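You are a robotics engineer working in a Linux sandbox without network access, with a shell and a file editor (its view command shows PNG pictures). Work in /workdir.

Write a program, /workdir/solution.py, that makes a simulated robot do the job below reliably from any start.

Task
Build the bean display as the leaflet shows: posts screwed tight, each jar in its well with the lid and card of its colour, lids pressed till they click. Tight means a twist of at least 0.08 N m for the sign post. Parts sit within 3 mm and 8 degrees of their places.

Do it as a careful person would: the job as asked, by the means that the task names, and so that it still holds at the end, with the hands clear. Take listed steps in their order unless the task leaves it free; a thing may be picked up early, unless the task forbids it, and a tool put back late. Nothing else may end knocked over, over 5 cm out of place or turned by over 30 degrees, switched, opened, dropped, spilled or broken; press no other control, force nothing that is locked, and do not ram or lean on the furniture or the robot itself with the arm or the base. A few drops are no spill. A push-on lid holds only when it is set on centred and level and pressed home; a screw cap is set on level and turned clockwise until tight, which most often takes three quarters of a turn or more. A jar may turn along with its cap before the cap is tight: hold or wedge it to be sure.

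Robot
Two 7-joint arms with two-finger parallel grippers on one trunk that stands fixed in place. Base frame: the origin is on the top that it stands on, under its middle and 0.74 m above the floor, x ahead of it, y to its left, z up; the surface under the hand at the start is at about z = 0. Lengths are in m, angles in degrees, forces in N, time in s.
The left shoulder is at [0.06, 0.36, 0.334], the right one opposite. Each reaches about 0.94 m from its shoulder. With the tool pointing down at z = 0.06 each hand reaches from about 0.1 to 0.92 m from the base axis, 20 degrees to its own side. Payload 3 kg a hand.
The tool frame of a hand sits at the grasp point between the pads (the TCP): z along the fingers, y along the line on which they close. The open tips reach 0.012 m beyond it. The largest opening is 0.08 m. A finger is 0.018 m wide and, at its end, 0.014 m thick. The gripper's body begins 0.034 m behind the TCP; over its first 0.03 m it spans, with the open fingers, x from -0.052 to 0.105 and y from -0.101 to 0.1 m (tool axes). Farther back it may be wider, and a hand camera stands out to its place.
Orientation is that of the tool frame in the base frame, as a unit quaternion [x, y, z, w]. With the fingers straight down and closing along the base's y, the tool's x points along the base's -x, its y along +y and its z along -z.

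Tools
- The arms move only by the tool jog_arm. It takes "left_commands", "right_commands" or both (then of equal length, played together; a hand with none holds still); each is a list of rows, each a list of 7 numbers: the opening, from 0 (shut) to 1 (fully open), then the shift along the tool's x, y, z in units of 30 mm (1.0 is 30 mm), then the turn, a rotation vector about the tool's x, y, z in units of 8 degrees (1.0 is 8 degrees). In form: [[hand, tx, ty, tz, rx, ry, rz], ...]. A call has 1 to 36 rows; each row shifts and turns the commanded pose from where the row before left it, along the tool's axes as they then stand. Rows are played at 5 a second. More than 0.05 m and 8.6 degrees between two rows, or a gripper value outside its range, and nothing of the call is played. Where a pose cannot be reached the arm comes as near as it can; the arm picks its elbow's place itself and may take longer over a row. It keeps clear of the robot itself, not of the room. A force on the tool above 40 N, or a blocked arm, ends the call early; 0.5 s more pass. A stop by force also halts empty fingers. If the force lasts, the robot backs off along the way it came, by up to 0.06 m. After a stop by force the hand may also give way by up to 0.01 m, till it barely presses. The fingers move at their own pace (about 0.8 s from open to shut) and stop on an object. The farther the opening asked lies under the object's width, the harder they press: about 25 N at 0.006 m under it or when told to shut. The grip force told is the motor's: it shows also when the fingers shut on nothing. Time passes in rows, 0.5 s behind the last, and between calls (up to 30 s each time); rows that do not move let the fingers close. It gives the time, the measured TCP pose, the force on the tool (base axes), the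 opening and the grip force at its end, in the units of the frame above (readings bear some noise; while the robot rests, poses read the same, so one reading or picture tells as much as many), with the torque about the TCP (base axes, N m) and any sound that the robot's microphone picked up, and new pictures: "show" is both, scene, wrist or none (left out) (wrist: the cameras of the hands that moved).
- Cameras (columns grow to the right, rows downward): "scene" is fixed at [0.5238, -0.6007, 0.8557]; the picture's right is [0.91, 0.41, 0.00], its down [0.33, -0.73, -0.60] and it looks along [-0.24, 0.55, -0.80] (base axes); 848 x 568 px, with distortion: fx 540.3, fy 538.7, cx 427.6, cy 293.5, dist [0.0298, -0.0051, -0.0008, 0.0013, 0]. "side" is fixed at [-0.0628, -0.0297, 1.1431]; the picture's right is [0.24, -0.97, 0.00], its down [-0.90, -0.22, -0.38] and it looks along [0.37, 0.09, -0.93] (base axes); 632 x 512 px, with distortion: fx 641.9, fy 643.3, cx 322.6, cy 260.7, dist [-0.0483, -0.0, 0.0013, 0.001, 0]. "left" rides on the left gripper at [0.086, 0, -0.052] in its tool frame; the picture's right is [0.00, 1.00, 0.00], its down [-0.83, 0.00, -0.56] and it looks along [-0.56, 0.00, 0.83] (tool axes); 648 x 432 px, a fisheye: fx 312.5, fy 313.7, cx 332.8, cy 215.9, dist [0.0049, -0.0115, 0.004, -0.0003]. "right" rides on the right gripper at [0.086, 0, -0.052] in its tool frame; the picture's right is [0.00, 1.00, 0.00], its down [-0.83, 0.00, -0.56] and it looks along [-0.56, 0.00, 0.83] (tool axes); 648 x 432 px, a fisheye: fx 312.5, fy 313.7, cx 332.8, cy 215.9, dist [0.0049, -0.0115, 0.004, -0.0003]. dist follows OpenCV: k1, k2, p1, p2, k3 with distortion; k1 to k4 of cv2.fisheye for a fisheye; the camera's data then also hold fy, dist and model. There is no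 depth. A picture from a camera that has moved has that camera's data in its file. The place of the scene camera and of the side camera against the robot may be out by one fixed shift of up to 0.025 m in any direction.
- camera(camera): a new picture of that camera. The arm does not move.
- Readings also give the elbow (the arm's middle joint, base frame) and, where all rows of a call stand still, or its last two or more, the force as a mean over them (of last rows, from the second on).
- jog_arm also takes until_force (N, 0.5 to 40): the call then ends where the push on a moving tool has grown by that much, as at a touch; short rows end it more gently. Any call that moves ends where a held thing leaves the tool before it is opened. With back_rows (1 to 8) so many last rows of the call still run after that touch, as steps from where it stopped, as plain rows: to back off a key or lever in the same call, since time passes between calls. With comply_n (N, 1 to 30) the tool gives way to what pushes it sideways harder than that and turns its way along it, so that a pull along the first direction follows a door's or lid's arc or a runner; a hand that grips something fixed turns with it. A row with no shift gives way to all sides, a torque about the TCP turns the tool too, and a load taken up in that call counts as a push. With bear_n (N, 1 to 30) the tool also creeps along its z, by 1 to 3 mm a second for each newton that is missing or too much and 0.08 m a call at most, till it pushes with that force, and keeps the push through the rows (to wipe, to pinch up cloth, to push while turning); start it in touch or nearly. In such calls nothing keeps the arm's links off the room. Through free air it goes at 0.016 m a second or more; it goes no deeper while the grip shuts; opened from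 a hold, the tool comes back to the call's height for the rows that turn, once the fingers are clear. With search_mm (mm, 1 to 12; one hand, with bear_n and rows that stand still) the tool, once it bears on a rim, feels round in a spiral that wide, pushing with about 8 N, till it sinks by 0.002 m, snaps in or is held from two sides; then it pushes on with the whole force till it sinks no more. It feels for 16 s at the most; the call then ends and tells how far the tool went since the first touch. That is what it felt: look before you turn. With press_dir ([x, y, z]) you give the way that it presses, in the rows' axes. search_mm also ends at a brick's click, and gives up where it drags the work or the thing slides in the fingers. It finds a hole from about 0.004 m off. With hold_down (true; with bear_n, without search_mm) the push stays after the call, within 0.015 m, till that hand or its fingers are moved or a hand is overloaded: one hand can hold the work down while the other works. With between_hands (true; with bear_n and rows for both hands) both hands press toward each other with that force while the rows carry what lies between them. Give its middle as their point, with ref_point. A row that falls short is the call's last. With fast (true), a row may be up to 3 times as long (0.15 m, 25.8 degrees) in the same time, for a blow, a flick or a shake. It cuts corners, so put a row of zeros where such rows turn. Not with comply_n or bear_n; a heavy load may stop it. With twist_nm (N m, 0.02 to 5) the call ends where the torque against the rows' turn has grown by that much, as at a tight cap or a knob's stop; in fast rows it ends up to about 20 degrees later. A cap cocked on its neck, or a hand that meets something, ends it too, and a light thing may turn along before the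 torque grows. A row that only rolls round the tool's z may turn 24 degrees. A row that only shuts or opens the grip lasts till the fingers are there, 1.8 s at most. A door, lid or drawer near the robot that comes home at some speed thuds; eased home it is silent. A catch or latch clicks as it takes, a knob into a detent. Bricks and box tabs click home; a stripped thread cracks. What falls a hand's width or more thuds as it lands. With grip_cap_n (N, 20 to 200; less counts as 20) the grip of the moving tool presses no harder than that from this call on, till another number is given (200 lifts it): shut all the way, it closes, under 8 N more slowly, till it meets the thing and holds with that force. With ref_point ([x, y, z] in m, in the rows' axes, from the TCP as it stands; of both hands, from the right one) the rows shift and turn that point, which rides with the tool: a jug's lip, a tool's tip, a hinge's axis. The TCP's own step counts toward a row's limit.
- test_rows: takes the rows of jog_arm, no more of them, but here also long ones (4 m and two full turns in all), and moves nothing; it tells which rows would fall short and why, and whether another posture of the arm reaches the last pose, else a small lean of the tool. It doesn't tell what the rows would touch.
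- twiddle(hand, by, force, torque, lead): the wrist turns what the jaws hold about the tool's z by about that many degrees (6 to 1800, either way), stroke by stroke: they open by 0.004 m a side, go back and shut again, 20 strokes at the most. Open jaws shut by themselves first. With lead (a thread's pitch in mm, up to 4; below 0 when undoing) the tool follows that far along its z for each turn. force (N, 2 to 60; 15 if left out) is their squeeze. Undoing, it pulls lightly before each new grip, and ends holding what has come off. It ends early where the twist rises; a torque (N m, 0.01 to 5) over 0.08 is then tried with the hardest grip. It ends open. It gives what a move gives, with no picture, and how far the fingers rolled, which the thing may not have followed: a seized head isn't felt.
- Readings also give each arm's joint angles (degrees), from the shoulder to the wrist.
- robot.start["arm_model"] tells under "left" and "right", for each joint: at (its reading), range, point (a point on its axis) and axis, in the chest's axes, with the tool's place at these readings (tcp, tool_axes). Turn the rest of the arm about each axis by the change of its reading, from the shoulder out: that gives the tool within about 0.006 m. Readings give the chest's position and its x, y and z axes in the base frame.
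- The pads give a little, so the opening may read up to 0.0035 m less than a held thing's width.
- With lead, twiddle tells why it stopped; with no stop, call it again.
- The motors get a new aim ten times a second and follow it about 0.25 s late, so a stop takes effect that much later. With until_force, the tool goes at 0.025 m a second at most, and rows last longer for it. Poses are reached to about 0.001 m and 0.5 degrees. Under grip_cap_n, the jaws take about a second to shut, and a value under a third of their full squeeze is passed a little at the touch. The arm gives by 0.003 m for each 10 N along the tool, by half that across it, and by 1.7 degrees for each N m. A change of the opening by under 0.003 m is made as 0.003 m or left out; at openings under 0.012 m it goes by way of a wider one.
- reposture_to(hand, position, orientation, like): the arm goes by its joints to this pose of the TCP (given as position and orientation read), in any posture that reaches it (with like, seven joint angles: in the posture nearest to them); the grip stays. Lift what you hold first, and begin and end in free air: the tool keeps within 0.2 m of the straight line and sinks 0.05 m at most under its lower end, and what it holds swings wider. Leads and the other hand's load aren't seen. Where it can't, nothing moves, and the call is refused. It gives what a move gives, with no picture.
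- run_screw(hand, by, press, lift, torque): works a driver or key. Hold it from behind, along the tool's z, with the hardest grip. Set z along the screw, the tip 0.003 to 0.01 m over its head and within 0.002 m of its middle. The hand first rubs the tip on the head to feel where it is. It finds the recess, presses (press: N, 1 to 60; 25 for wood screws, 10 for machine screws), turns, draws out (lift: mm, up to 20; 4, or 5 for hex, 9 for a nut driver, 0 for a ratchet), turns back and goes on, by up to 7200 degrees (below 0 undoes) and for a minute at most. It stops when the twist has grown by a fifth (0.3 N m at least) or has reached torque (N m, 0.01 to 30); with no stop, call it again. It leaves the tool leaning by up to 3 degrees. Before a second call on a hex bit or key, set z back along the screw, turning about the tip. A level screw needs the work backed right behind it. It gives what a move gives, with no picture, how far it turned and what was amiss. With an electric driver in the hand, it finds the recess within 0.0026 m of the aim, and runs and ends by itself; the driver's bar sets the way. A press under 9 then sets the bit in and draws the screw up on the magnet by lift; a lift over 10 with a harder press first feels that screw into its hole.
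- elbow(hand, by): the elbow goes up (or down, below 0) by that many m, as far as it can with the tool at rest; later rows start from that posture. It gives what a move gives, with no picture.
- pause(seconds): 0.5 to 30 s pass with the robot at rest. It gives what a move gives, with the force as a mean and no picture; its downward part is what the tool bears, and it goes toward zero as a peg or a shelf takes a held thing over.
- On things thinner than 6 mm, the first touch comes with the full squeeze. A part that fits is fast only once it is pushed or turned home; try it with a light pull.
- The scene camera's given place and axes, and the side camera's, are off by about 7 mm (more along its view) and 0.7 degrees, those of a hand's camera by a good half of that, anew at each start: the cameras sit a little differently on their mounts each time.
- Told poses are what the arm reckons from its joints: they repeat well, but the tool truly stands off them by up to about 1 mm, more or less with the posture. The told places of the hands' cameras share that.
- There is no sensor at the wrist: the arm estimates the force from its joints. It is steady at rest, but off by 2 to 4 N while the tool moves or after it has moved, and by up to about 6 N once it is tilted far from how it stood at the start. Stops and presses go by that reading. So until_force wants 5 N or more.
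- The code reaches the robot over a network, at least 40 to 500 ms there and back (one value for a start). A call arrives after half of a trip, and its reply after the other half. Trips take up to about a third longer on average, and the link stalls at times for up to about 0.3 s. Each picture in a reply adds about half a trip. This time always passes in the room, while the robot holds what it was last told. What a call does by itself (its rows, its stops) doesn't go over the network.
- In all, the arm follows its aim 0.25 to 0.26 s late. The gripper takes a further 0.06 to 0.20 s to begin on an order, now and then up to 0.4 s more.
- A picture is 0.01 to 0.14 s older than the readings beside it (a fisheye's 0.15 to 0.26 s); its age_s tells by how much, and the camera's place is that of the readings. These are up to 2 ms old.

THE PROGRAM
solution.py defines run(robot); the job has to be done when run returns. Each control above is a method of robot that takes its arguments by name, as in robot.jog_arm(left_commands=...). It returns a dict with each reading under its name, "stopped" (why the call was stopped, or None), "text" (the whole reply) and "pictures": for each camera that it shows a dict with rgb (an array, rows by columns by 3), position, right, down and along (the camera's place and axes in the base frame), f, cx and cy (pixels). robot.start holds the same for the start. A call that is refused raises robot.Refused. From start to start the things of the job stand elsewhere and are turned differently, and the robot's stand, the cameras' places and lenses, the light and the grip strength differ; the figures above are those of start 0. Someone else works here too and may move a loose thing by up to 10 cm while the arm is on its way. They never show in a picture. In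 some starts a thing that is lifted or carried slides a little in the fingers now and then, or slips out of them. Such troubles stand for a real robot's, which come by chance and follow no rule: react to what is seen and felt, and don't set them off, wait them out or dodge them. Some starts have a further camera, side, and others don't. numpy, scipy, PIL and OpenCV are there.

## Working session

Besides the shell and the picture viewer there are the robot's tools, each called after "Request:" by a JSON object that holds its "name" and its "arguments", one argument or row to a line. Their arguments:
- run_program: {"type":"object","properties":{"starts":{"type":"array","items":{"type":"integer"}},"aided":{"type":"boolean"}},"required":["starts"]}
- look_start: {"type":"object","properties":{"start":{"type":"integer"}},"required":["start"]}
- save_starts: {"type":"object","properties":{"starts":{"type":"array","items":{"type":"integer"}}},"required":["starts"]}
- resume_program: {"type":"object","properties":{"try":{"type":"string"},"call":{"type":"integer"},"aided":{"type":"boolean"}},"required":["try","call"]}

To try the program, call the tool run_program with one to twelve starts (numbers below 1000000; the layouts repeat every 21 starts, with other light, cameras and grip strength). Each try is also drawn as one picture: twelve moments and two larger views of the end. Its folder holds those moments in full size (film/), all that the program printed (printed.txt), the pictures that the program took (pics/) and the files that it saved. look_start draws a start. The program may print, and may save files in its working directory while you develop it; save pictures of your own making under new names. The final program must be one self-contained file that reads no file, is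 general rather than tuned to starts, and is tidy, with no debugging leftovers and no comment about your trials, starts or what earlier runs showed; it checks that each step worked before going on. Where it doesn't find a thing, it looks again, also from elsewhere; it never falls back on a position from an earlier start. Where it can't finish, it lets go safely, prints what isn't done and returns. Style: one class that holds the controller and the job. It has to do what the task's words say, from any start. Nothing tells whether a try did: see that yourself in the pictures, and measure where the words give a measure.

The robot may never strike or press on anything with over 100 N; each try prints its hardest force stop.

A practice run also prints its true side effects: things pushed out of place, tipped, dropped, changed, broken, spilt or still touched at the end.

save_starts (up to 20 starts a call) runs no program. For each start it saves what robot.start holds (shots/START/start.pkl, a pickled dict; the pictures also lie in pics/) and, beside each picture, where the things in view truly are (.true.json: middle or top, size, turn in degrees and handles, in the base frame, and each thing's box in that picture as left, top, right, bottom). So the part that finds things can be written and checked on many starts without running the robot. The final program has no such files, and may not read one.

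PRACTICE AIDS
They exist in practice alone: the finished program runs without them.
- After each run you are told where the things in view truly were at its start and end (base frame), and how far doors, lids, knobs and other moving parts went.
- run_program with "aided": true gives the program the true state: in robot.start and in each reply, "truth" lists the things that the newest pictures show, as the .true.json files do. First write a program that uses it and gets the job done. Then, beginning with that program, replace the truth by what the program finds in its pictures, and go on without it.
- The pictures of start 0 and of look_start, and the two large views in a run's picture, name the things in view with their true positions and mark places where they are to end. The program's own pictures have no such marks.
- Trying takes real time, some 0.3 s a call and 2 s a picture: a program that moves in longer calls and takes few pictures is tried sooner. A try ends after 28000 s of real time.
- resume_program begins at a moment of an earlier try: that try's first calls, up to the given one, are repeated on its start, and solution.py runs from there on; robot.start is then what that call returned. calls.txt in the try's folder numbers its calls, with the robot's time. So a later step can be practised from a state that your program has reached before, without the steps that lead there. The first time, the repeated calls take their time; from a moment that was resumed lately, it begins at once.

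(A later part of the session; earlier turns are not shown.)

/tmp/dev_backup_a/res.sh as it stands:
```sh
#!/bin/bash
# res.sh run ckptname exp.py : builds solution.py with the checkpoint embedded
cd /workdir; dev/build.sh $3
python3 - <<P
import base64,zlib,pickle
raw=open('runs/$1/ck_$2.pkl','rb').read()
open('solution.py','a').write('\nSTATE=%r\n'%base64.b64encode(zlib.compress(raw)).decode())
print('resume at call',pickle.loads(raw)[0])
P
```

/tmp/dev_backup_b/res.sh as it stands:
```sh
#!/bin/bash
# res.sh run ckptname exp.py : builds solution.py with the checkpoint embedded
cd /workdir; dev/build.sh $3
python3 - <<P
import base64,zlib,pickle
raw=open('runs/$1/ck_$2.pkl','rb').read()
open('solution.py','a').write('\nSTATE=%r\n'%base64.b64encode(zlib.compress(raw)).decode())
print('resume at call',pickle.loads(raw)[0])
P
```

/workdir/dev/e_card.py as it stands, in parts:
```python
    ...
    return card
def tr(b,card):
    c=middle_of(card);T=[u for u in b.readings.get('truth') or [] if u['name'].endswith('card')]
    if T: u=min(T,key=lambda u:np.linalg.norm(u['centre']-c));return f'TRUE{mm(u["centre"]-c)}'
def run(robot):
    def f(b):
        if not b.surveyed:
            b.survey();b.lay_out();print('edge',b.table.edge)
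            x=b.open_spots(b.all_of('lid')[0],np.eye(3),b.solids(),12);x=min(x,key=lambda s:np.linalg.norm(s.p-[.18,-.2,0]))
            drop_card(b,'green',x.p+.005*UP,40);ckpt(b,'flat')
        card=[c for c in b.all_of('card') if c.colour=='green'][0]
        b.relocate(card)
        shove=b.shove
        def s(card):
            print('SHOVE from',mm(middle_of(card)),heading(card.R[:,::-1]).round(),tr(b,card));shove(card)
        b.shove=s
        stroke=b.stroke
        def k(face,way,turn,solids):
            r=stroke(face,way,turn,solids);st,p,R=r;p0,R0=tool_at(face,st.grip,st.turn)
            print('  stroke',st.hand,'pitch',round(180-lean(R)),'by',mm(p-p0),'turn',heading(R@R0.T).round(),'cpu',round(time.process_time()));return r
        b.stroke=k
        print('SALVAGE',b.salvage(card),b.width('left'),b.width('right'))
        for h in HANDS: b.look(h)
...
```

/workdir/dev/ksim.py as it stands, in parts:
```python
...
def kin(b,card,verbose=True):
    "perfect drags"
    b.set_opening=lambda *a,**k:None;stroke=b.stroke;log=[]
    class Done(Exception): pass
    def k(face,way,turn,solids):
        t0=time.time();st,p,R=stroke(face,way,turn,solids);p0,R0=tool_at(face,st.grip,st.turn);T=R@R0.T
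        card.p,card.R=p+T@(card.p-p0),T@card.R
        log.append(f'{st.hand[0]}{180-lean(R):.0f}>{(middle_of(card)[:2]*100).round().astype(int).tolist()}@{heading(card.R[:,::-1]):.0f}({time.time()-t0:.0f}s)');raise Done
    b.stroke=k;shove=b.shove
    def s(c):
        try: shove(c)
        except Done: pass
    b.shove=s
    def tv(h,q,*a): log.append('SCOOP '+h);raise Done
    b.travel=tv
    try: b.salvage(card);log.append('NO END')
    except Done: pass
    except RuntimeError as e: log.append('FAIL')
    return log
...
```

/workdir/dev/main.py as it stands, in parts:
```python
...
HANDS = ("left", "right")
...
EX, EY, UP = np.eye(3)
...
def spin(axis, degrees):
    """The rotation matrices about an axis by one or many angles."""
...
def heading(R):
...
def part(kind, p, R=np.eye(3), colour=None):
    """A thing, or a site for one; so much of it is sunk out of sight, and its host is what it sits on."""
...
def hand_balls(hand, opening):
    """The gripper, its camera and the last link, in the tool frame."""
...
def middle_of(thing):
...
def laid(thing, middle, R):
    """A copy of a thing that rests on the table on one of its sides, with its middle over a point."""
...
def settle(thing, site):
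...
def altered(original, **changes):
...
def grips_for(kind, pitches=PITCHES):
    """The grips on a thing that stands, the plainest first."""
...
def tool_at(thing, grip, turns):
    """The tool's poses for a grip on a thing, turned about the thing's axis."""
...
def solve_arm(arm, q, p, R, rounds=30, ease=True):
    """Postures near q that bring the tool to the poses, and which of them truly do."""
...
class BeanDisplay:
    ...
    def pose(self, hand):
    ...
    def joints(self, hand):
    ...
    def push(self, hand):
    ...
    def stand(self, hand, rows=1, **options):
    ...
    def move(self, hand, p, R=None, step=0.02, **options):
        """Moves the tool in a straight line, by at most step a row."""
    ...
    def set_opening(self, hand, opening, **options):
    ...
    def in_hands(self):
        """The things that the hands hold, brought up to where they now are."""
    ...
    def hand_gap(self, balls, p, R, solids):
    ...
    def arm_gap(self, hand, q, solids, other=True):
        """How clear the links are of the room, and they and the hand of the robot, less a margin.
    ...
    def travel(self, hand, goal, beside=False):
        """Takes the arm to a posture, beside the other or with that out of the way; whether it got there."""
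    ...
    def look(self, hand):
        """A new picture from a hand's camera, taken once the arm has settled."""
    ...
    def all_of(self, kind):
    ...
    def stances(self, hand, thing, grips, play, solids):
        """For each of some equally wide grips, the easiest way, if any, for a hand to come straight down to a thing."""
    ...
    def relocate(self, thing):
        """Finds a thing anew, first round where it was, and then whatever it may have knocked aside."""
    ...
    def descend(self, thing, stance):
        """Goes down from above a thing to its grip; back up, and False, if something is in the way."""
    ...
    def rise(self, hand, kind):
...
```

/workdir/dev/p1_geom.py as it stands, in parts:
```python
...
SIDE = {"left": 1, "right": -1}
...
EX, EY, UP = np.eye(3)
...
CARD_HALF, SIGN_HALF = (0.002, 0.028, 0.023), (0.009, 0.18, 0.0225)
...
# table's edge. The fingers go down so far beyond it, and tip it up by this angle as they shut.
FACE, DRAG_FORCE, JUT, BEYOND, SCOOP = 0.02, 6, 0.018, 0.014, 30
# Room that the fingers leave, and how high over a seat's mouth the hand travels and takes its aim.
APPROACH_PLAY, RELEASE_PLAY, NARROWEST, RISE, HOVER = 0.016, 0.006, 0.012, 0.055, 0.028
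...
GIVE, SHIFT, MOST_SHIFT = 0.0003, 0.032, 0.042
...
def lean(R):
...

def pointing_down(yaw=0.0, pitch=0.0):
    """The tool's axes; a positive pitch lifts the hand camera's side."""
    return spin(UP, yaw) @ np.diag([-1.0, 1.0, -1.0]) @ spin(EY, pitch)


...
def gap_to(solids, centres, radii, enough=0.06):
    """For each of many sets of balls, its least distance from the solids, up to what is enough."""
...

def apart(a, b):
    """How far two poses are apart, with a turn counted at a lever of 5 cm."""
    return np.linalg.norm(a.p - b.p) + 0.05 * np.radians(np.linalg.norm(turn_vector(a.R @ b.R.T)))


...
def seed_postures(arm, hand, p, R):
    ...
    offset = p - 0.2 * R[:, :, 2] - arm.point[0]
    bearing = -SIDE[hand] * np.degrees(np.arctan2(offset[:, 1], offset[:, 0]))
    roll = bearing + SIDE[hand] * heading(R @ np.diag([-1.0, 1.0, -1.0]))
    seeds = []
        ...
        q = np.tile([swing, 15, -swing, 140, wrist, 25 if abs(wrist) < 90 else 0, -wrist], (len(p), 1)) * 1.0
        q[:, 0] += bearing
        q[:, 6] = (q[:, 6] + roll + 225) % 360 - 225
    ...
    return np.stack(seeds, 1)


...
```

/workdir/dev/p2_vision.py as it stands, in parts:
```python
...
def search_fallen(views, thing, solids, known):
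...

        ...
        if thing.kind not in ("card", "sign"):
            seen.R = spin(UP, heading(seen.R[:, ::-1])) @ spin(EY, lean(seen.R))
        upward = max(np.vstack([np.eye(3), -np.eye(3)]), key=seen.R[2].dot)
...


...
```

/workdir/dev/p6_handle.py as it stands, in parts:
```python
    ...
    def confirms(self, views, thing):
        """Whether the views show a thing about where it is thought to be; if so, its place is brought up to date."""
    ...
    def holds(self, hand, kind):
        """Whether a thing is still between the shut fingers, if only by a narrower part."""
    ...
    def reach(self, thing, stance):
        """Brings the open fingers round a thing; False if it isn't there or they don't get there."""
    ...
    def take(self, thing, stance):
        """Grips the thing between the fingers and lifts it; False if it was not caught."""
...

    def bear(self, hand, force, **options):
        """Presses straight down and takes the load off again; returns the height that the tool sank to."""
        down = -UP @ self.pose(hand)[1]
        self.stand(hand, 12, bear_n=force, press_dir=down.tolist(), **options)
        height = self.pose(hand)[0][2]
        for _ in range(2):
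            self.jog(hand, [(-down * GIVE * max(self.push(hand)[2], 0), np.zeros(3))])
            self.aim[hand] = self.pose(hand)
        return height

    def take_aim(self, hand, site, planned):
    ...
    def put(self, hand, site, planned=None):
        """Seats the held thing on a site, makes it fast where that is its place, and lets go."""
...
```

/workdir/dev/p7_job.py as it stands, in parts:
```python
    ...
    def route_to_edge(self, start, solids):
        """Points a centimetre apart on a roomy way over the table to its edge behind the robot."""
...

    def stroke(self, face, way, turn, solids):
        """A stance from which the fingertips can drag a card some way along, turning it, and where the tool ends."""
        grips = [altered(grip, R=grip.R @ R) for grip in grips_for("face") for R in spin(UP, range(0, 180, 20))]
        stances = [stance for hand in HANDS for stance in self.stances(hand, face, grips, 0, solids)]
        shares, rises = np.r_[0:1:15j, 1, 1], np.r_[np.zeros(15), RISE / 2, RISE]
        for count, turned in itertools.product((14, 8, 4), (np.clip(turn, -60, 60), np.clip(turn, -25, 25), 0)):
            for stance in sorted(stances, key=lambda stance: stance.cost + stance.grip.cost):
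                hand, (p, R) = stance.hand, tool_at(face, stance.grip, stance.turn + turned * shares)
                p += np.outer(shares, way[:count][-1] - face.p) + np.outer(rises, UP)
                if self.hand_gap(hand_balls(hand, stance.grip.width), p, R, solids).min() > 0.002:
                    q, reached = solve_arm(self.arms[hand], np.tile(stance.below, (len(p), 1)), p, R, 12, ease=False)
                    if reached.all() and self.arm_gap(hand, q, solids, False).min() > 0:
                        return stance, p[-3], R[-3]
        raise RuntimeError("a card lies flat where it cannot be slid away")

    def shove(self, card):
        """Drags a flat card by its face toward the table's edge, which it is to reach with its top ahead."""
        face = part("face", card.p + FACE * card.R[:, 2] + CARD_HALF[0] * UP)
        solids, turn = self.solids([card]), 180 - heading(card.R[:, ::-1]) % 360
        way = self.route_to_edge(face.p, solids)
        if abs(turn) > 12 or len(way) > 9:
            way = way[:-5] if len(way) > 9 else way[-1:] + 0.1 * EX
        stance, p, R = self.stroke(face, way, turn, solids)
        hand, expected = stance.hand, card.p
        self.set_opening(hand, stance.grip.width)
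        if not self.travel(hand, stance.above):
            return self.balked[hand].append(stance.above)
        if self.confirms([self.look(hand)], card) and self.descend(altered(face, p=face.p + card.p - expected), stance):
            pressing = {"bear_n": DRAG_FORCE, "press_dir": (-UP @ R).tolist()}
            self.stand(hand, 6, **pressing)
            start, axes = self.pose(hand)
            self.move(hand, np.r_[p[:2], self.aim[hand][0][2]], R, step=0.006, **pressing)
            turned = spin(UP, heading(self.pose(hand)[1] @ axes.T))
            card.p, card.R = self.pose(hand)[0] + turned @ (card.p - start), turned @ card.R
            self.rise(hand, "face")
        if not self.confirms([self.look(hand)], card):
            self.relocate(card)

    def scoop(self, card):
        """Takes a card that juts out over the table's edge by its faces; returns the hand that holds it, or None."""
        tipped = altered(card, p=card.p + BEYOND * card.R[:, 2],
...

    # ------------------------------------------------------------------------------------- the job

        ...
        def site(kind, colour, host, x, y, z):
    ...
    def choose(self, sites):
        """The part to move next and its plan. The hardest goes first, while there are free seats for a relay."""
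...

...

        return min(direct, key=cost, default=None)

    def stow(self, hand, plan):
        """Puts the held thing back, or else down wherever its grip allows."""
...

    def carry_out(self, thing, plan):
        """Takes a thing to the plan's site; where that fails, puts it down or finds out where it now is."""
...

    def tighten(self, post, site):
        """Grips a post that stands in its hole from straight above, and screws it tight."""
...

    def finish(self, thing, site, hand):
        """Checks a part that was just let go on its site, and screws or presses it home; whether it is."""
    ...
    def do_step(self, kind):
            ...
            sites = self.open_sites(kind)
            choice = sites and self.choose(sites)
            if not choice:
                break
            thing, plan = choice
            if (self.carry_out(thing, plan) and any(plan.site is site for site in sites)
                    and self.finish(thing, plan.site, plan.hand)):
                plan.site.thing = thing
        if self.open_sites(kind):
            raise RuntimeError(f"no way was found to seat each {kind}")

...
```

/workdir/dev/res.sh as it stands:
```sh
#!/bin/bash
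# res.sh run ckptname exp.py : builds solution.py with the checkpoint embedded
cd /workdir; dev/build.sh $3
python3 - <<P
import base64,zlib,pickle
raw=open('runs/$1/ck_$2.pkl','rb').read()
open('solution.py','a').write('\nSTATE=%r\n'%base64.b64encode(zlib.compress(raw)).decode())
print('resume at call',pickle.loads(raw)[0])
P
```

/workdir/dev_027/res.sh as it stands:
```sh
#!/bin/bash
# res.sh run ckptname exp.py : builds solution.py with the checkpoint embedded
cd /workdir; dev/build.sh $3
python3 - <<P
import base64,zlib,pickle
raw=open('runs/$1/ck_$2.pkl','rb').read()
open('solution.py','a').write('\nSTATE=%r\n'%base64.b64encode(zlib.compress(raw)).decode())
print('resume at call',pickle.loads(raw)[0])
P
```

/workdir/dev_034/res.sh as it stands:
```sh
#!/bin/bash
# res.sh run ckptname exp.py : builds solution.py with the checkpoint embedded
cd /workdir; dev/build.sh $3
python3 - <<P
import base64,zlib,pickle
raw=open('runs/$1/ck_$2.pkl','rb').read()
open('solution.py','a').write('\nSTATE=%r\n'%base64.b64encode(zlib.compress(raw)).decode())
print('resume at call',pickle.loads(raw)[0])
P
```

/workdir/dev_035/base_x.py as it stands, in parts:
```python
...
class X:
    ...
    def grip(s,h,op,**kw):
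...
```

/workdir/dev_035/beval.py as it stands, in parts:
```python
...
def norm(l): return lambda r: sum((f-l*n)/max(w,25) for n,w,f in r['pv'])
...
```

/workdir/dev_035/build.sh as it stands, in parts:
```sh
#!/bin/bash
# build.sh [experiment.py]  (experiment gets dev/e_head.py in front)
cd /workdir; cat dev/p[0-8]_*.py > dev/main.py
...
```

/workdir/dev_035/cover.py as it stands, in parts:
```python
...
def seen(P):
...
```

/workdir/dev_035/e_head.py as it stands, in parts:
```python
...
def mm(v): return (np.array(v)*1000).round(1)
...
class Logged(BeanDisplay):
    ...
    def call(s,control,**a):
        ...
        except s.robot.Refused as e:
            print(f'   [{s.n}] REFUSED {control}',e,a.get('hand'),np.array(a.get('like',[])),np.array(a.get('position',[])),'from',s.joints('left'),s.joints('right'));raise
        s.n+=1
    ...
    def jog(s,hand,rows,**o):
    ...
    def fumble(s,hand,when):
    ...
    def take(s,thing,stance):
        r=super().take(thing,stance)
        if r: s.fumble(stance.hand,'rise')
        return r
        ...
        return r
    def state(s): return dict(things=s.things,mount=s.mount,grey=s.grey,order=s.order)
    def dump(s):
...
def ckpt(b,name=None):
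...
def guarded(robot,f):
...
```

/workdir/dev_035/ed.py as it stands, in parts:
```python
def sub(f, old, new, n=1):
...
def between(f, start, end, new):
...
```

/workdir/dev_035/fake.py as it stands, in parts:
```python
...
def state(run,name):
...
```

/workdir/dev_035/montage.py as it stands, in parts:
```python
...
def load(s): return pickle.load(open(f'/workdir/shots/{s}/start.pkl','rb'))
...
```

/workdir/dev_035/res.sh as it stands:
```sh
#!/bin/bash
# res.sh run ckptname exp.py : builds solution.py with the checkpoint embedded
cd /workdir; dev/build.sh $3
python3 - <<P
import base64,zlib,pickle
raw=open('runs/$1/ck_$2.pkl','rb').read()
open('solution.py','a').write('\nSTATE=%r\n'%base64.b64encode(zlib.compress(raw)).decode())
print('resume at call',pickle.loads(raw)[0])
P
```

```bash
cd /workdir && grep -v " review " runs/041_start13/log.txt | cut -c1-150 | grep -v "m0.0\|m0.1" | head -70
```

```text
   RELOCATE green card
   FOUND [ 0.7 11.3  2. ] lean 90.0 0.0
SHOVE from [ 143.5 -120.4    2. ] 20.0 TRUE[ 0.5 -0.6 -0. ]
  stroke left pitch 15 by [-132.7  -28.4    0. ] turn 60.0 cpu 8
      #3 confirms green card m0.97 c1.00 d[ 0.8 -1.6  0. ] r[ 0.   -0.    0.41]
   RELOCATE green card
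   FOUND [ 75.4 -35.4   0.1] lean 90.0 0.0
SHOVE from [ 101.8 -197.7    2. ] 20.0 TRUE[ 0.2 -0.3 -0. ]
  stroke left pitch 0 by [-31.   28.9   0. ] turn 25.0 cpu 34
      #13 confirms green card m0.88 c1.00 d[ 0.5 -1.   0. ] r[-0.    0.    0.47]
   [136] SHORT left by [-0.2  1.8 -3.1] [0. 0. 0.] at [  68.1 -169.1   69.1] q [ 53.5  29.1  32.7 129.5 -32.6  29.2   6.9] | []
   [137] SHORT left by [-0.3  1.7 -3.2] [0. 0. 0.] at [  68.  -169.2   69. ] q [ 53.5  29.1  32.7 129.4 -32.6  29.3   6.9] | []
      #14 confirms green card m0.89 c1.00 d[ 3.1 -2.4  0. ] r[ 0.   -0.   -1.21]
SHOVE from [  73.9 -171.6    1.8] 44.0 TRUE[0.1 0.6 0.2]
  stroke right pitch 30 by [-103.8   23.9    0. ] turn -0.0 cpu 36
   [144] REFUSED reposture_to it found no way there; nothing moved right [-39.63  70.2   77.48 169.54 -68.25  76.42  69.94] [ 0.07 -0.17  0.08] from [
   [145] REFUSED reposture_to it found no way there; nothing moved right [-39.63  70.2   77.48 169.54 -68.25  76.42  69.94] [ 0.07 -0.17  0.08] from [
   [145] REFUSED reposture_to it found no way there; nothing moved right [-41.61  71.65  89.04 168.32 -57.62  81.21  69.87] [ 0.08 -0.16  0.12] from [
   [146] REFUSED reposture_to it found no way there; nothing moved right [-39.63  70.2   77.48 169.54 -68.25  76.42  69.94] [ 0.07 -0.17  0.08] from [
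   [146] REFUSED reposture_to it found no way there; nothing moved right [-41.66  71.65  89.09 168.37 -57.62  81.21  69.92] [ 0.08 -0.16  0.12] from [
   [146] REFUSED reposture_to it found no way there; nothing moved right [-42.68  72.38  94.89 167.79 -52.31  83.6   69.91] [ 0.08 -0.16  0.15] from [
   [146] REFUSED reposture_to it found no way there; nothing moved right [-39.63  70.2   77.48 169.54 -68.25  76.42  69.94] [ 0.07 -0.17  0.08] from [
   [146] REFUSED reposture_to it found no way there; nothing moved right [-41.66  71.65  89.09 168.37 -57.62  81.21  69.92] [ 0.08 -0.16  0.12] from [
   [146] REFUSED reposture_to it found no way there; nothing moved right [-42.68  72.38  94.89 167.79 -52.31  83.6   69.91] [ 0.08 -0.16  0.15] from [
   TRAVEL FAILED right () [-40.  70.  77. 170. -68.  76.  70.] from [-44.  73. 101. 167. -47.  86.  70.] mate [-19. -35.  -0.  95.  -1.  85.   0.]
SHOVE from [  73.9 -171.6    1.8] 44.0 TRUE[0.1 0.6 0.2]
  stroke right pitch 30 by [-103.8   23.9    0. ] turn -0.0 cpu 38
   [147] REFUSED reposture_to it found no way there; nothing moved right [-39.63  70.2   77.48 169.54 -68.25  76.42  69.94] [ 0.07 -0.17  0.08] from [
   [147] REFUSED reposture_to it found no way there; nothing moved right [-41.66  71.65  89.09 168.37 -57.62  81.21  69.92] [ 0.08 -0.16  0.12] from [
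   [147] REFUSED reposture_to it found no way there; nothing moved right [-42.68  72.38  94.89 167.79 -52.31  83.6   69.91] [ 0.08 -0.16  0.15] from [
   [147] REFUSED reposture_to it found no way there; nothing moved right [-39.63  70.2   77.48 169.54 -68.25  76.42  69.94] [ 0.07 -0.17  0.08] from [
   [147] REFUSED reposture_to it found no way there; nothing moved right [-41.66  71.65  89.09 168.37 -57.62  81.21  69.92] [ 0.08 -0.16  0.12] from [
   [147] REFUSED reposture_to it found no way there; nothing moved right [-42.68  72.38  94.89 167.79 -52.31  83.6   69.91] [ 0.08 -0.16  0.15] from [
   [147] REFUSED reposture_to it found no way there; nothing moved right [-39.63  70.2   77.48 169.54 -68.25  76.42  69.94] [ 0.07 -0.17  0.08] from [
   [147] REFUSED reposture_to it found no way there; nothing moved right [-41.66  71.65  89.09 168.37 -57.62  81.21  69.92] [ 0.08 -0.16  0.12] from [
   [147] REFUSED reposture_to it found no way there; nothing moved right [-42.68  72.38  94.89 167.79 -52.31  83.6   69.91] [ 0.08 -0.16  0.15] from [
   TRAVEL FAILED right () [-40.  70.  77. 170. -68.  76.  70.] from [-44.  73. 101. 167. -47.  86.  70.] mate [-19. -35.  -0.  95.  -1.  85.   0.]
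SHOVE from [  73.9 -171.6    1.8] 44.0 TRUE[0.1 0.6 0.2]
  stroke right pitch 30 by [-103.8   23.9    0. ] turn -0.0 cpu 39
   [148] REFUSED reposture_to it found no way there; nothing moved right [-39.63  70.2   77.48 169.54 -68.25  76.42  69.94] [ 0.07 -0.17  0.08] from [
   [148] REFUSED reposture_to it found no way there; nothing moved right [-41.66  71.65  89.09 168.37 -57.62  81.21  69.92] [ 0.08 -0.16  0.12] from [
   [148] REFUSED reposture_to it found no way there; nothing moved right [-42.68  72.38  94.89 167.79 -52.31  83.6   69.91] [ 0.08 -0.16  0.15] from [
   [148] REFUSED reposture_to it found no way there; nothing moved right [-39.63  70.2   77.48 169.54 -68.25  76.42  69.94] [ 0.07 -0.17  0.08] from [
   [148] REFUSED reposture_to it found no way there; nothing moved right [-41.66  71.65  89.09 168.37 -57.62  81.21  69.92] [ 0.08 -0.16  0.12] from [
   [148] REFUSED reposture_to it found no way there; nothing moved right [-42.68  72.38  94.89 167.79 -52.31  83.6   69.91] [ 0.08 -0.16  0.15] from [
   [148] REFUSED reposture_to it found no way there; nothing moved right [-39.63  70.2   77.48 169.54 -68.25  76.42  69.94] [ 0.07 -0.17  0.08] from [
   [148] REFUSED reposture_to it found no way there; nothing moved right [-41.66  71.65  89.09 168.37 -57.62  81.21  69.92] [ 0.08 -0.16  0.12] from [
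   [148] REFUSED reposture_to it found no way there; nothing moved right [-42.68  72.38  94.89 167.79 -52.31  83.6   69.91] [ 0.08 -0.16  0.15] from [
   TRAVEL FAILED right () [-40.  70.  77. 170. -68.  76.  70.] from [-44.  73. 101. 167. -47.  86.  70.] mate [-19. -35.  -0.  95.  -1.  85.   0.]
SHOVE from [  73.9 -171.6    1.8] 44.0 TRUE[0.1 0.6 0.2]
  stroke right pitch 30 by [-103.8   23.9    0. ] turn -0.0 cpu 41
   [149] REFUSED reposture_to it found no way there; nothing moved right [-39.63  70.2   77.48 169.54 -68.25  76.42  69.94] [ 0.07 -0.17  0.08] from [
   [149] REFUSED reposture_to it found no way there; nothing moved right [-41.66  71.65  89.09 168.37 -57.62  81.21  69.92] [ 0.08 -0.16  0.12] from [
   [149] REFUSED reposture_to it found no way there; nothing moved right [-42.68  72.38  94.89 167.79 -52.31  83.6   69.91] [ 0.08 -0.16  0.15] from [
   [149] REFUSED reposture_to it found no way there; nothing moved right [-39.63  70.2   77.48 169.54 -68.25  76.42  69.94] [ 0.07 -0.17  0.08] from [
   [149] REFUSED reposture_to it found no way there; nothing moved right [-41.66  71.65  89.09 168.37 -57.62  81.21  69.92] [ 0.08 -0.16  0.12] from [
   [149] REFUSED reposture_to it found no way there; nothing moved right [-42.68  72.38  94.89 167.79 -52.31  83.6   69.91] [ 0.08 -0.16  0.15] from [
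   [149] REFUSED reposture_to it found no way there; nothing moved right [-39.63  70.2   77.48 169.54 -68.25  76.42  69.94] [ 0.07 -0.17  0.08] from [
   [149] REFUSED reposture_to it found no way there; nothing moved right [-41.66  71.65  89.09 168.37 -57.62  81.21  69.92] [ 0.08 -0.16  0.12] from [
   [149] REFUSED reposture_to it found no way there; nothing moved right [-42.68  72.38  94.89 167.79 -52.31  83.6   69.91] [ 0.08 -0.16  0.15] from [
   TRAVEL FAILED right () [-40.  70.  77. 170. -68.  76.  70.] from [-44.  73. 101. 167. -47.  86.  70.] mate [-19. -35.  -0.  95.  -1.  85.   0.]
SHOVE from [  73.9 -171.6    1.8] 44.0 TRUE[0.1 0.6 0.2]
  stroke right pitch 30 by [-103.8   23.9    0. ] turn -0.0 cpu 43
   [150] REFUSED reposture_to it found no way there; nothing moved right [-39.63  70.2   77.48 169.54 -68.25  76.42  69.94] [ 0.07 -0.17  0.08] from [
   [150] REFUSED reposture_to it found no way there; nothing moved right [-41.66  71.65  89.09 168.37 -57.62  81.21  69.92] [ 0.08 -0.16  0.12] from [
   [150] REFUSED reposture_to it found no way there; nothing moved right [-42.68  72.38  94.89 167.79 -52.31  83.6   69.91] [ 0.08 -0.16  0.15] from [
   [150] REFUSED reposture_to it found no way there; nothing moved right [-39.63  70.2   77.48 169.54 -68.25  76.42  69.94] [ 0.07 -0.17  0.08] from [
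   [150] REFUSED reposture_to it found no way there; nothing moved right [-41.66  71.65  89.09 168.37 -57.62  81.21  69.92] [ 0.08 -0.16  0.12] from [
   [150] REFUSED reposture_to it found no way there; nothing moved right [-42.68  72.38  94.89 167.79 -52.31  83.6   69.91] [ 0.08 -0.16  0.15] from [
   [150] REFUSED reposture_to it found no way there; nothing moved right [-39.63  70.2   77.48 169.54 -68.25  76.42  69.94] [ 0.07 -0.17  0.08] from [
```

```bash
cd /workdir && cat > dev/e_fr.py <<'E'
def truthcard(b,card):
    u=[u for u in b.readings['truth'] if u['name']=='highland coffee card'][0]
    return np.array(u['centre']),u.get('turn',u.get('turned',u.get('yaw')))
def run(robot):
    def f(b):
        card=[c for c in b.all_of('card') if c.colour=='green'][0]
        b.relocate(card);h='left';print([u for u in b.readings['truth'] if 'highland coffee card'==u['name']])
        home=np.array([.125,-.17,.004])
        k=0
        for pitch,force,turn,step in((0,6,0,.006),(0,6,50,.006),(0,12,-50,.006),(15,6,0,.006),(15,12,0,.006),(15,12,40,.003),(30,10,0,.006),(30,10,-40,.003),(42,10,0,.003)):
            solids=b.solids([card]);face=part('face',middle_of(card)+.002*UP)
            goal=home+[.02,-.03,0] if k%2==0 else home+[-.02,.03,0];k+=1
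            grips=[altered(g,R=g.R@R) for g in grips_for('face',(pitch,-pitch)) for R in spin(UP,range(0,180,20))]
            sts=sorted(b.stances(h,face,grips,0,solids),key=lambda s:s.cost)
            sh=np.linspace(0,1,8);ok=[]
            for st in sts:
                p,R=tool_at(face,st.grip,st.turn+turn*sh);p+=np.outer(sh,goal-face.p)
                q,re=solve_arm(b.arms[h],np.tile(st.below,(8,1)),p,R,12,ease=False)
                if b.hand_gap(hand_balls(h,.016),p,R,solids).min()>.002 and re.all(): ok=[st];break
            if not ok: print('none',pitch);continue
            b.set_opening(h,.016)
            if not(b.travel(h,st.above) and b.descend(face,st)): print('no',pitch);continue
            pr=dict(bear_n=force,press_dir=(-UP@R[-1]).tolist())
            p00=b.pose(h)[0];b.stand(h,6,**pr);p0,R0=b.pose(h);F0=b.push(h)
            b.move(h,np.r_[p[-1][:2],b.aim[h][0][2]],R[-1],step=step,**pr);p1,R1=b.pose(h);F1=b.push(h)
            T=spin(UP,heading(R1@R0.T));card.p,card.R=p1+T@(card.p-p0),T@card.R;card.p[2]=.002
            b.rise(h,'face');v=b.look(h);c,t=truthcard(b,card)
            print('RES pitch',pitch,'F',force,'turn',turn,'step',step,'sank',mm(p0-p00),'moved',mm(p1-p0),heading(T).round(),'F',F0,F1,'slip',mm(c-middle_of(card)),((t-90-heading(card.R[:,::-1])+180)%360-180).round())
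            settle(card,laid(card,c,spin(UP,t-90)@spin(EY,90)))
    guarded(robot,f)
E
python3 - <<'E'
import json,glob
print(json.load(open(glob.glob('/workdir/shots/0/pics/*scene.true.json')[0]))[0] if glob.glob('/workdir/shots/0/pics/*scene.true.json') else glob.glob('/workdir/shots/0/*'))
E
dev/res.sh 040_start13 flat dev/e_fr.py
```

```text
resume at call 68Traceback (most recent call last):
  File "<stdin>", line 2, in <module>
KeyError: 0
```

```bash
cd /workdir && head -c 500 shots/0/pics/*scene.true.json | tr -d ' \n'
```

```text
{"time_s":0.0,"things":[{"name":"houseblendjar","centre":[0.485,0.402,0.031],"size":[0.051,0.051,0.062],"yaw":-29.0,"tilt":0,"foot_top_z":[0.0,0.062],"box":[587,171,616,206]},{"name":"houseblendcard","centre":[0.324,-0.301,0.028],"size":[0.056,0.004,0.046],"yaw":-81.0,"tilt":0,"foot_top_z":[0.005,0.051],"box":[396,411,409,453]},{"name":"highlandcoffeejar","centre":[0.268,0.289,0.031],"size":[0.051,0.051,0.062],"yaw":-107.0,"tilt":
```

Request:
{"name": "resume_program", "arguments": {
  "try": "040_start13",
  "call": 68,
  "aided": true
}}

```text
start 13: the program ran to its end; ended at 349 s after 80 calls; force stops 1, the hardest at 48 N; side effects: none; picture: runs/042_start13/film.png
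truly, at the start (base frame, m): house blend jar middle [0.509, 0.275, 0.031], turned -98.0 degrees; house blend card middle [0.31, -0.359, 0.028], turned -90.0 degrees; highland coffee jar middle [0.089, -0.038, 0.031], turned 169.0 degrees; highland coffee card middle [0.31, -0.279, 0.028], turned -90.0 degrees; filter coffee jar middle [0.319, 0.236, 0.031], turned -143.0 degrees; filter coffee card middle [0.366, -0.359, 0.028], turned -90.0 degrees; valley coffee jar middle [0.066, 0.187, 0.031], turned -122.0 degrees; valley coffee card middle [0.366, -0.279, 0.028], turned -90.0 degrees; brass finial middle [0.485, 0.022, 0.013], turned 95.0 degrees; brass finial middle [0.206, 0.257, 0.013], turned 137.0 degrees; header sign middle [0.387, -0.034, 0.023], turned -91.0 degrees; jar lid middle [0.491, -0.339, 0.008], turned -136.0 degrees; jar lid middle [0.451, -0.082, 0.008], turned -129.0 degrees; jar lid middle [0.217, -0.303, 0.008], turned -55.0 degrees; jar lid middle [0.277, -0.502, 0.008], turned -155.0 degrees; sign post middle [0.41, 0.268, 0.09], turned -81.0 degrees
truly, at the end (base frame, m): house blend jar middle [0.509, 0.275, 0.031], turned -98.0 degrees; house blend card middle [0.31, -0.359, 0.028], turned -90.0 degrees; highland coffee jar middle [0.089, -0.038, 0.031], turned 169.0 degrees; highland coffee card middle [0.103, -0.141, 0.002], turned 109.0 degrees; filter coffee jar middle [0.319, 0.236, 0.031], turned -143.0 degrees; filter coffee card middle [0.366, -0.359, 0.028], turned -90.0 degrees; valley coffee card middle [0.366, -0.279, 0.028], turned -90.0 degrees; brass finial middle [0.485, 0.022, 0.013], turned 95.0 degrees; brass finial middle [0.206, 0.257, 0.013], turned 137.0 degrees; header sign middle [0.387, -0.034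, 0.023], turned -91.0 degrees; jar lid middle [0.491, -0.339, 0.008], turned -136.0 degrees; jar lid middle [0.451, -0.082, 0.008], turned -129.0 degrees; jar lid middle [0.217, -0.303, 0.008], turned -55.0 degrees; jar lid middle [0.277, -0.502, 0.008], turned -155.0 degrees; sign post middle [0.41, 0.268, 0.09], turned -81.0 degrees; sign post middle [0.419, 0.209, 0.09], turned -81.0 degrees
11 pics; 148 calls; cpu 25 clock 348.9 MB 135
```

```bash
cd /workdir && grep -E "RES|^no|Error|SHORT|jog_arm" runs/042_start13/log.txt | cut -c1-190 | head -30
```

```text
   [82] jog_arm left stopped in row 2 (left hand): the force on the tool passed its limit at 48 N (the readings are from after the stop) [ 143.8 -122.5   13.2] [ 0.2  1.  -0.3]
RES pitch 0 F 6 turn 0 step 0.006 sank [-0.4 -0.2 -5.2] moved [ 0.3 -2.   0.1] -0.0 F [0.  3.4 5.9] [ 0.2  1.  -0.3] slip [-42.1 -75.7   0. ] -1.0
   [91] SHORT left by [-0.2  1.5 -2.6] [0. 0. 0.] at [ 104.9 -139.3   69.4] q [ 58.7  23.2  23.3 135.7 -22.1  24.4  80.7] | ['stops so far: 1, the hardest at 48 N']
   [92] SHORT left by [-0.2  1.4 -2.7] [0. 0. 0.] at [ 104.9 -139.4   69.3] q [ 58.7  23.2  23.3 135.7 -22.1  24.4  80.7] | ['stops so far: 1, the hardest at 48 N']
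RES pitch 0 F 6 turn 50 step 0.006 sank [ 0.  -0.3 -0.7] moved [ 3.1 57.8 -0.5] 50.0 F [-0.4  0.1  4.3] [ 0.  -2.8  6.7] slip [ 3.4 -8.6 -0. ] -5.0
   [93] SHORT left by [-0.2  1.4 -2.7] [0. 0. 0.] at [ 104.9 -139.4   69.3] q [ 58.7  23.2  23.3 135.7 -22.1  24.4  80.7] | ['stops so far: 1, the hardest at 48 N']
   [100] SHORT left by [ 0.2  1.2 -4.3] [ 0.07 -0.09  0.  ] at [ 145.3 -198.5   68. ] q [ 33.7  40.9  46.5 120.3 -48.3  39.5  13.3] | ['stops so far: 1, the hardest at 48 N']
RES pitch 0 F 12 turn -50 step 0.006 sank [ 0.  -0.8 -0.8] moved [ 37.2 -49.6   0.1] -50.0 F [ 0.2  3.3 13.6] [-2.9  4.7 10.6] slip [-5.   2.1 -0. ] 3.0
   [108] jog_arm left stopped in row 10 (left hand): the arm was blocked (hand on something outside) [ 115.5 -157.8   19. ] [-0.9  0.4  0.1]
RES pitch 15 F 6 turn 0 step 0.006 sank [ 0.3 -0.2 -1.7] moved [-25.5  39.6   0. ] 0.0 F [-1.   2.1  6.3] [-0.9  0.4  0.1] slip [ 0.5 -0.6 -0. ] 1.0
   [118] SHORT left by [ 1.3  0.2 -5. ] [ 0.09  0.07 -0.01] at [ 144.8 -199.9   69.1] q [ 36.3  36.4  37.9 128.  -46.7  15.3   0.8] | ['stops so far: 2, the hardest at 48 N']
RES pitch 15 F 12 turn 0 step 0.006 sank [-0.2 -0.8 -1.5] moved [ 27.5 -42.1   0.2] -0.0 F [ 0.   2.4 12.7] [-2.9  4.7 12.4] slip [-1.5  0.1 -0. ] 0.0
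   [126] SHORT left by [-0.5  2.4 -5.9] [0.25 0.05 0.02] at [ 105.1 -139.5   67.7] q [ 81.4  21.1   1.3 137.9 -46.6  16.8  96.8] | ['stops so far: 2, the hardest at 48 N']
RES pitch 15 F 12 turn 40 step 0.003 sank [ 0.4 -0.4 -1.6] moved [-36.4  58.3  -0.3] 40.0 F [ 1.1  1.  11.7] [ 2.1 -4.8 12.7] slip [-0.5  2.7 -0. ] 0.0
   [137] SHORT left by [ 0.2  0.4 -3.5] [ 0.13 -0.14  0.19] at [ 145.  -199.4   71.4] q [  40.9   37.6   26.4  128.1  -69.9   -7.2 -159.7] | ['stops so far: 2, the hardest at 48 N']
   [138] SHORT left by [ 0.2  0.4 -3.6] [ 0.13 -0.14  0.19] at [ 145.  -199.4   71.3] q [  40.7   37.7   26.6  128.1  -69.9   -7.1 -159.8] | ['stops so far: 2, the hardest at 48 N']
RES pitch 30 F 10 turn 0 step 0.006 sank [ 0.   0.2 -2.2] moved [ 39.6 -61.2   0.3] -0.0 F [-0.2  2.4 11.4] [-2.7  3.6  9.3] slip [-0.6  0.2 -0. ] -1.0
   [139] SHORT left by [ 0.2  0.4 -3.5] [ 0.13 -0.14  0.19] at [ 145.  -199.4   71.4] q [  40.7   37.7   26.6  128.1  -69.9   -7.1 -159.8] | ['stops so far: 2, the hardest at 48 N']
   [147] SHORT left by [-1.2  2.4 -3. ] [ 0.07 -0.06 -0.49] at [ 104.4 -139.2   71.9] q [  37.7   35.1   34.1  125.3 -140.7   -3.9  -85.6] | ['stops so far: 2, the hardest at 48 N']
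RES pitch 30 F 10 turn -40 step 0.003 sank [ 0.1 -0.4 -1.4] moved [-38.4  58.1  -0.3] -39.0 F [-0.7  1.9 11.6] [ 1.8 -2.4  8.9] slip [-2.4  0.8 -0. ] 0.0
none 42
```

```bash
cd /workdir; cat > dev/t2.py <<'E'
from fake import *
b=state('040_start13','flat');solids=b.solids(b.things)
print(b.arms['right'].limits)
ys=np.arange(-0.04,-0.73,-0.03);print('    ',' '.join(f'{y*100:11.0f}' for y in ys if not -.5<y<-.23))
for x in np.arange(0.14,-0.14,-0.04):
    row=[]
    for y in ys:
        if -.5<y<-.23: continue
        face=part('face',[x,y,.004]);o=''
        for h in HANDS:
            S=b.stances(h,face,[altered(g,R=g.R@R) for g in grips_for('face') for R in spin(UP,range(0,180,30))],0,solids)
            o+=f' {min(s.below[3] for s in S):3.0f}/{min(9,sum(max(s.below[3],s.above[3])<163 for s in S))}' if S else '     -'
        row.append(o)
    print(f'{x*100:4.0f}',''.join(row))
E
python3 dev/t2.py; grep -h REFUSED runs/0[23]*/log.txt | sed 's/.*nothing moved//' | cut -c1-90 | sort | uniq | head -12
```

```text
[[-164.  -99. -164.    6. -164.  -33. -209.]
 [ 164.   99.  164.  174.  164.  179.  119.]]
              -4          -7         -10         -13         -16         -19         -22         -52         -55         -58         -61         -64         -67         -70
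  14  114/9 136/9 107/9 141/9 100/9 145/8  91/9 144/7  97/9 149/6 107/9 155/3 101/9 160/1     - 159/1     - 155/1     - 151/3     - 154/4     - 158/0     - 156/0     - 156/1
  10  116/9 139/6 109/9 152/2 102/9 156/3 104/9 160/0 116/9 153/4 120/9 158/1 115/8 160/0     - 163/0     - 159/1     - 155/1     - 157/3     - 155/1     - 159/0     -     -
   6      -     - 111/9 155/2 116/9 159/2 116/9 162/0 127/9 160/0 121/9 160/0 116/3 164/0     - 165/0     - 161/0     - 157/1     - 160/0     - 155/2     - 170/0     -     -
   2      -     - 120/2     - 100/6     - 113/6 165/0 124/3 165/0 121/3 166/0 116/3 166/0     - 164/0     - 163/0     - 158/1     - 162/0     - 155/1     - 169/0     -     -
  -2      -     -     - 165/0  98/5 164/0  90/6 162/0 117/4 165/0 118/2 160/0 114/4 158/1     - 162/0     - 155/1     - 155/2     - 160/0     - 157/1     - 162/0     - 159/0
  -6      -     - 113/1 162/0  95/4 155/1  87/3 157/0  89/3 161/0 108/4 157/2 114/2 155/1     - 152/2     - 151/1     - 151/3     - 156/3     - 153/2     - 159/0     - 156/1
 -10  109/1     - 102/2 138/8  91/4 150/5  85/7 153/3  73/6 147/7  98/6 148/7  89/9 152/5     - 147/8     - 146/8     - 146/8     - 151/7     - 148/4     - 156/3     - 153/1
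 -14  108/4 122/7  99/5 133/9  91/7 136/9  78/9 138/9  71/9 141/9  74/9 143/9  58/9 146/9     - 142/9     - 140/9     - 140/9     - 146/9     - 143/8     - 151/6     - 148/1
 left [  5.63 -28.27  60.74 165.02 -53.47 -17.24  68.08] [ 0.18 -0.05  0.22] from [ 14.9 -
 left [  8.99 -22.98  -5.71 106.65 -45.77  46.8  -49.09] [0.6  0.41 0.74] from [  0.2 -35.
 left [ -3.64 -27.13  66.18 164.83 -61.35 -22.77  74.27] [ 0.18 -0.04  0.2 ] from [ 14.9 -
 left [ -3.64 -27.13  66.18 164.83 -61.35 -22.77  74.27] [ 0.18 -0.04  0.2 ] from [ 30.1 -
 left [ 11.16 -65.94   3.89 128.36   2.76  98.74 -17.4 ] [0.25 0.29 0.62] from [ 27.4 -49.
 left [ 11.16 -65.94   3.89 128.36   2.76  98.74 -17.4 ] [0.25 0.29 0.62] from [ 43.7 -33.
 left [ 50.9 -32.4  15.9  61.3  18.2 112.2  28.7] [0.01 0.1  0.9 ] from [ 58.5 -52.2  32.6
 left [ 65.89 -38.78  24.01  96.01  -9.39 123.56 -62.94] [0.02 0.11 0.69] from [ 50.5 -32.
 left [ 65.89 -38.78  24.01  96.01  -9.39 123.56 -62.94] [0.02 0.11 0.69] from [ 57.2 -35.
 left [ 79.76 -12.48  54.96 166.69 -46.27  89.8  -58.96] [0.08 0.13 0.22] from [ 78.5  -6.
 left [ 81.01 -18.46  55.12 167.69 -43.74  88.39 -63.62] [0.08 0.13 0.24] from [ 77.4   6.
 left [ 81.01 -18.46  55.12 167.69 -43.74  88.39 -63.62] [0.08 0.13 0.24] from [ 78.5  -6.
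```

```bash
cd /workdir && cat > dev/t.py <<'E'
from ed import *
sub('p1_geom.py','= 0.02, 6, 0.018','= 0.02, 10, 0.018')
sub('p6_handle.py','''    def bear(self, hand, force, **options):
        """Presses straight down and takes the load off again; returns the height that the tool sank to."""
        down = -UP @ self.pose(hand)[1]
        self.stand(hand, 12, bear_n=force, press_dir=down.tolist(), **options)
        height = self.pose(hand)[0][2]
        for _ in range(2):
            self.jog(hand, [(-down * GIVE * max(self.push(hand)[2], 0), np.zeros(3))])
            self.aim[hand] = self.pose(hand)
        return height
''','''    def pressing(self, hand, force):
        return {"bear_n": force, "press_dir": (-UP @ self.pose(hand)[1]).tolist()}

    def ease_off(self, hand):
        for _ in range(2):
            self.jog(hand, [(GIVE * max(self.push(hand)[2], 0) * UP @ self.pose(hand)[1], np.zeros(3))])
            self.aim[hand] = self.pose(hand)

    def bear(self, hand, force, **options):
        """Presses straight down and takes the load off again; returns the height that the tool sank to."""
        self.stand(hand, 12, **self.pressing(hand, force), **options)
        height = self.pose(hand)[0][2]
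        self.ease_off(hand)
        return height
''')
between('p7_job.py','    def stroke(','''    # ------------------------------------------------------------------------------------- the job''','''    def stroke(self, face, way, turn, solids):
        """A stance from which the fingertips can drag a card some way along, turning it, and where the tool ends."""
        grips = [altered(grip, R=grip.R @ R) for grip in grips_for("face") for R in spin(UP, range(0, 180, 20))]
        stances = [stance for hand in HANDS for stance in self.stances(hand, face, grips, 0, solids)]
        shares, rises = np.r_[0:1:15j, 1, 1], np.r_[np.zeros(15), RISE / 2, RISE]
        paths = [np.outer(shares, way[:count][-1] - face.p) for count in (14, 8, 4)]
        rooms = [gap_to(solids[1:], (face.p + path)[:, None], np.zeros(1), 0.04) for path in paths]
        paths = [path for path, room in zip(paths, rooms) if room.min() > room[0] - 0.008] or paths[-1:]

        def cost(choice):
            stance, path, turned = choice
            return stance.cost + stance.grip.cost / 2 - 30 * np.linalg.norm(path[-1]) - abs(turned) / 20

        for stance, path, turned in sorted(itertools.product(stances, paths, np.clip(turn, -TWISTS, TWISTS)), key=cost):
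            hand, (p, R) = stance.hand, tool_at(face, stance.grip, stance.turn + turned * shares)
            p += path + np.outer(rises, UP)
            gaps = self.hand_gap(hand_balls(hand, stance.grip.width), p, R, solids[1:])
            if gaps.min() >= min(gaps[0], 0.008):
                q, reached = solve_arm(self.arms[hand], np.tile(stance.below, (len(p), 1)), p, R, 12, ease=False)
                if reached.all() and self.arm_gap(hand, q, solids, False).min() > 0:
                    return stance, p[-3], R[-3]
        raise RuntimeError("a card lies flat where it cannot be slid away")

    def shove(self, card):
        """Drags a flat card by its face toward the table's edge, which it is to reach with its top ahead."""
        face = part("face", card.p + FACE * card.R[:, 2] + CARD_HALF[0] * UP)
        solids, turn = self.solids([card]), 180 - bearing(card.R) % 360
        way = self.route_to_edge(face.p, solids)
        if abs(turn) > 10 or len(way) > 9:
            way = way[:-5] if len(way) > 9 else way[-1:] + 0.1 * EX
        stance, p, R = self.stroke(face, way, turn, solids)
        hand, offset = stance.hand, face.p - card.p
        self.set_opening(hand, stance.grip.width)
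        if not self.travel(hand, stance.above):
            return self.balked[hand].append(stance.above)
        if self.confirms([self.look(hand)], card) and self.descend(altered(face, p=card.p + offset), stance):
            start, axes = self.pose(hand)
            self.stand(hand, 6, **self.pressing(hand, DRAG_FORCE))
            if self.pose(hand)[0][2] < start[2] - 0.0045 or self.move(
                    hand, np.r_[p[:2], self.aim[hand][0][2]], R, 0.005, **self.pressing(hand, DRAG_FORCE))["stopped"]:
                self.balked[hand].append(stance.above)
            turned = spin(UP, heading(self.pose(hand)[1] @ axes.T))
            card.p, card.R = np.r_[self.pose(hand)[0][:2], start[2]] + turned @ (card.p - start), turned @ card.R
            self.ease_off(hand)
            self.rise(hand, "face")
        if not self.confirms([self.look(hand)], card) or card.match < 0.7:
            self.relocate(card)

    def scoop(self, card):
        """Takes a card that juts out over the table's edge by its faces, and stands it in a free seat."""
        tipped = altered(card, p=card.p + BEYOND * card.R[:, 2], R=spin(UP, bearing(card.R)) @ spin(EY, 90 - SCOOP))
        stances = [stance for hand in HANDS
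                   for stance in self.stances(hand, tipped, grips_for("card")[:1], 0.066, self.solids())]
        for stance in sorted(stances, key=lambda stance: stance.cost):
            hand = stance.hand
            self.set_opening(hand, stance.grip.width + stance.play)
            if self.travel(hand, stance.above) and self.descend(tipped, stance):
                self.move(hand, self.aim[hand][0] + card.p - tipped.p, step=0.004, until_force=9)
                self.take(card, stance)
                return self.recover(card, altered(stance, site=None))
            self.balked[hand].append(stance.above)

    def salvage(self, card):
        """Gets a card that lies flat upright again. It would buckle if it were taken by its edges."""
        for _ in range(16):
            top = card.p + 2 * CARD_HALF[2] * card.R[:, 2]
            if abs(card.R[2, 0]) < 0.8:
                break
            if abs(self.table.edge - JUT - top[0]) > 0.003 or card.R[0, 2] > -0.98:
                self.shove(card)
            else:
                self.scoop(card)

''')
sub('p1_geom.py','''# Room that the fingers leave,''','''TWISTS = np.array([60, 25, 0])
# Room that the fingers leave,''')
sub('p1_geom.py','''def pointing_down(''','''def bearing(R):
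    """The level direction in which a thing's top points."""
    return heading(R[:, ::-1])


def pointing_down(''')
sub('p1_geom.py','''    bearing = -SIDE[hand] * np.degrees(np.arctan2(offset[:, 1], offset[:, 0]))
    roll = bearing +''','''    outward = -SIDE[hand] * np.degrees(np.arctan2(offset[:, 1], offset[:, 0]))
    roll = outward +''')
sub('p1_geom.py','q[:, 0] += bearing','q[:, 0] += outward')
sub('p2_vision.py','heading(seen.R[:, ::-1])','bearing(seen.R)')
between('p7_job.py','    def carry_out(','    def tighten(','''    def recover(self, thing, plan):
        """Puts a thing down if the plan's hand still has it, and else finds out where it now is."""
        hand = plan.hand
        if self.held[hand] is not None and self.stow(hand, plan):
            return self.balked[hand].append(plan.above)
        if self.held[hand] is not None:
            if self.holds(hand, thing.kind):
                raise RuntimeError(f"a {thing.kind} could be neither seated nor put down")
            self.in_hands()
            self.held[hand], thing.p = None, thing.p * [1, 1, 0]
        self.relocate(thing)

    def carry_out(self, thing, plan):
        """Takes a thing to the plan's site; whether that worked."""
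        done = self.reach(thing, plan) and self.take(thing, plan) and self.put(plan.hand, plan.site, plan.put)
        if not done:
            self.recover(thing, plan)
        return done

''')
sub('p7_job.py','''            choice = sites and self.choose(sites)
            if not choice:
                break
            thing, plan = choice
            if (self.carry_out(thing, plan) and any(plan.site is site for site in sites)
                    and self.finish(thing, plan.site, plan.hand)):
                plan.site.thing = thing
''','''            thing, plan = self.choose(sites)
            flat = [card for card in self.all_of(kind) if kind == "card" and is_flat(card)]
            if plan:
                if (self.carry_out(thing, plan) and any(plan.site is site for site in sites)
                        and self.finish(thing, plan.site, plan.hand)):
                    plan.site.thing = thing
            elif not (flat and self.salvage(flat[0])):
                break
''')
sub('p7_job.py','return min(direct, key=cost, default=None)','return min(direct, key=cost, default=(None, None))')
sub('p7_job.py','''            if abs(card.R[2, 0]) < 0.8:
                break
            if abs(self.table.edge - JUT - top[0]) > 0.003 or card.R[0, 2] > -0.98:
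                self.shove(card)
            else:
                self.scoop(card)
''','''            if abs(self.table.edge - JUT - top[0]) > 0.003 or card.R[0, 2] > -0.98:
                self.shove(card)
            else:
                self.scoop(card)
            if not is_flat(card):
                return True
        return False
''')
sub('p7_job.py','''Gets a card that lies flat upright again. It would''','''Stands a flat card up again, and tells whether that worked. It would''')
sub('p1_geom.py','''def apart(''','''def is_flat(card):
    return abs(card.R[2, 0]) > 0.8


def apart(''')
sub('e_card.py','''            print('SHOVE from',mm(middle_of(card)),heading(card.R[:,::-1]).round(),tr(b,card));shove(card)''','''            ckpt(b);print('SHOVE from',mm(middle_of(card)),heading(card.R[:,::-1]).round(),tr(b,card));shove(card)''')
between('e_card.py','def tr(b','def run','')
between('e_card.py','        shove=b.shove',"        print('SALVAGE'",'')
sub('e_head.py','''    def state(s)''','''    def tr(b,card):
        c=middle_of(card);T=[u for u in b.readings.get('truth') or [] if u['name'].endswith('card')]
        if T: u=min(T,key=lambda u:np.linalg.norm(u['centre']-c));return f'TRUE{mm(u["centre"]-c)}'
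    def shove(s,card):
        ckpt(s);print('SHOVE from',mm(middle_of(card)),bearing(card.R).round(),'tilt',np.degrees(np.arccos(min(1,abs(card.R[2,0])))).round(),s.tr(card));super().shove(card)
    def scoop(s,card):
        ckpt(s);print('SCOOP from',mm(middle_of(card)),bearing(card.R).round(),s.tr(card));super().scoop(card)
    def stroke(s,face,*a):
        r=super().stroke(face,*a);st,p,R=r;p0,R0=tool_at(face,st.grip,st.turn)
        print('  stroke',st.hand,'pitch',round(180-lean(R)),'by',mm(p-p0),'turn',heading(R@R0.T).round(),'cost',round(st.cost,1),'cpu',round(time.process_time()));return r
    def state(s)''')
sub('e_head.py',"""e,a.get('hand'),np.array(a.get('like',[])),np.array(a.get('position',[])),'from',s.joints('left'),s.joints('right'));raise""","""a.get('hand'),np.array(a.get('like',[])).round(),np.array(a.get('position',[])));raise""")
sub('e_head.py',"""        if r: s.fumble(""","""        if not r: print('   NOT CAUGHT')
        if r: s.fumble(""")
E
python3 dev/t.py && dev/build.sh && python3 dev/ksim.py && dev/res.sh 040_start13 flat dev/e_card.py
```

```text
['l15>[1, -15]@80(1s)', 'r15>[-3, -15]@105(1s)', 'r15>[2, -14]@130(1s)', 'r15>[-4, -15]@-180(1s)', 'r15>[-8, -14]@-180(1s)', 'SCOOP right']
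resume at call 68
```

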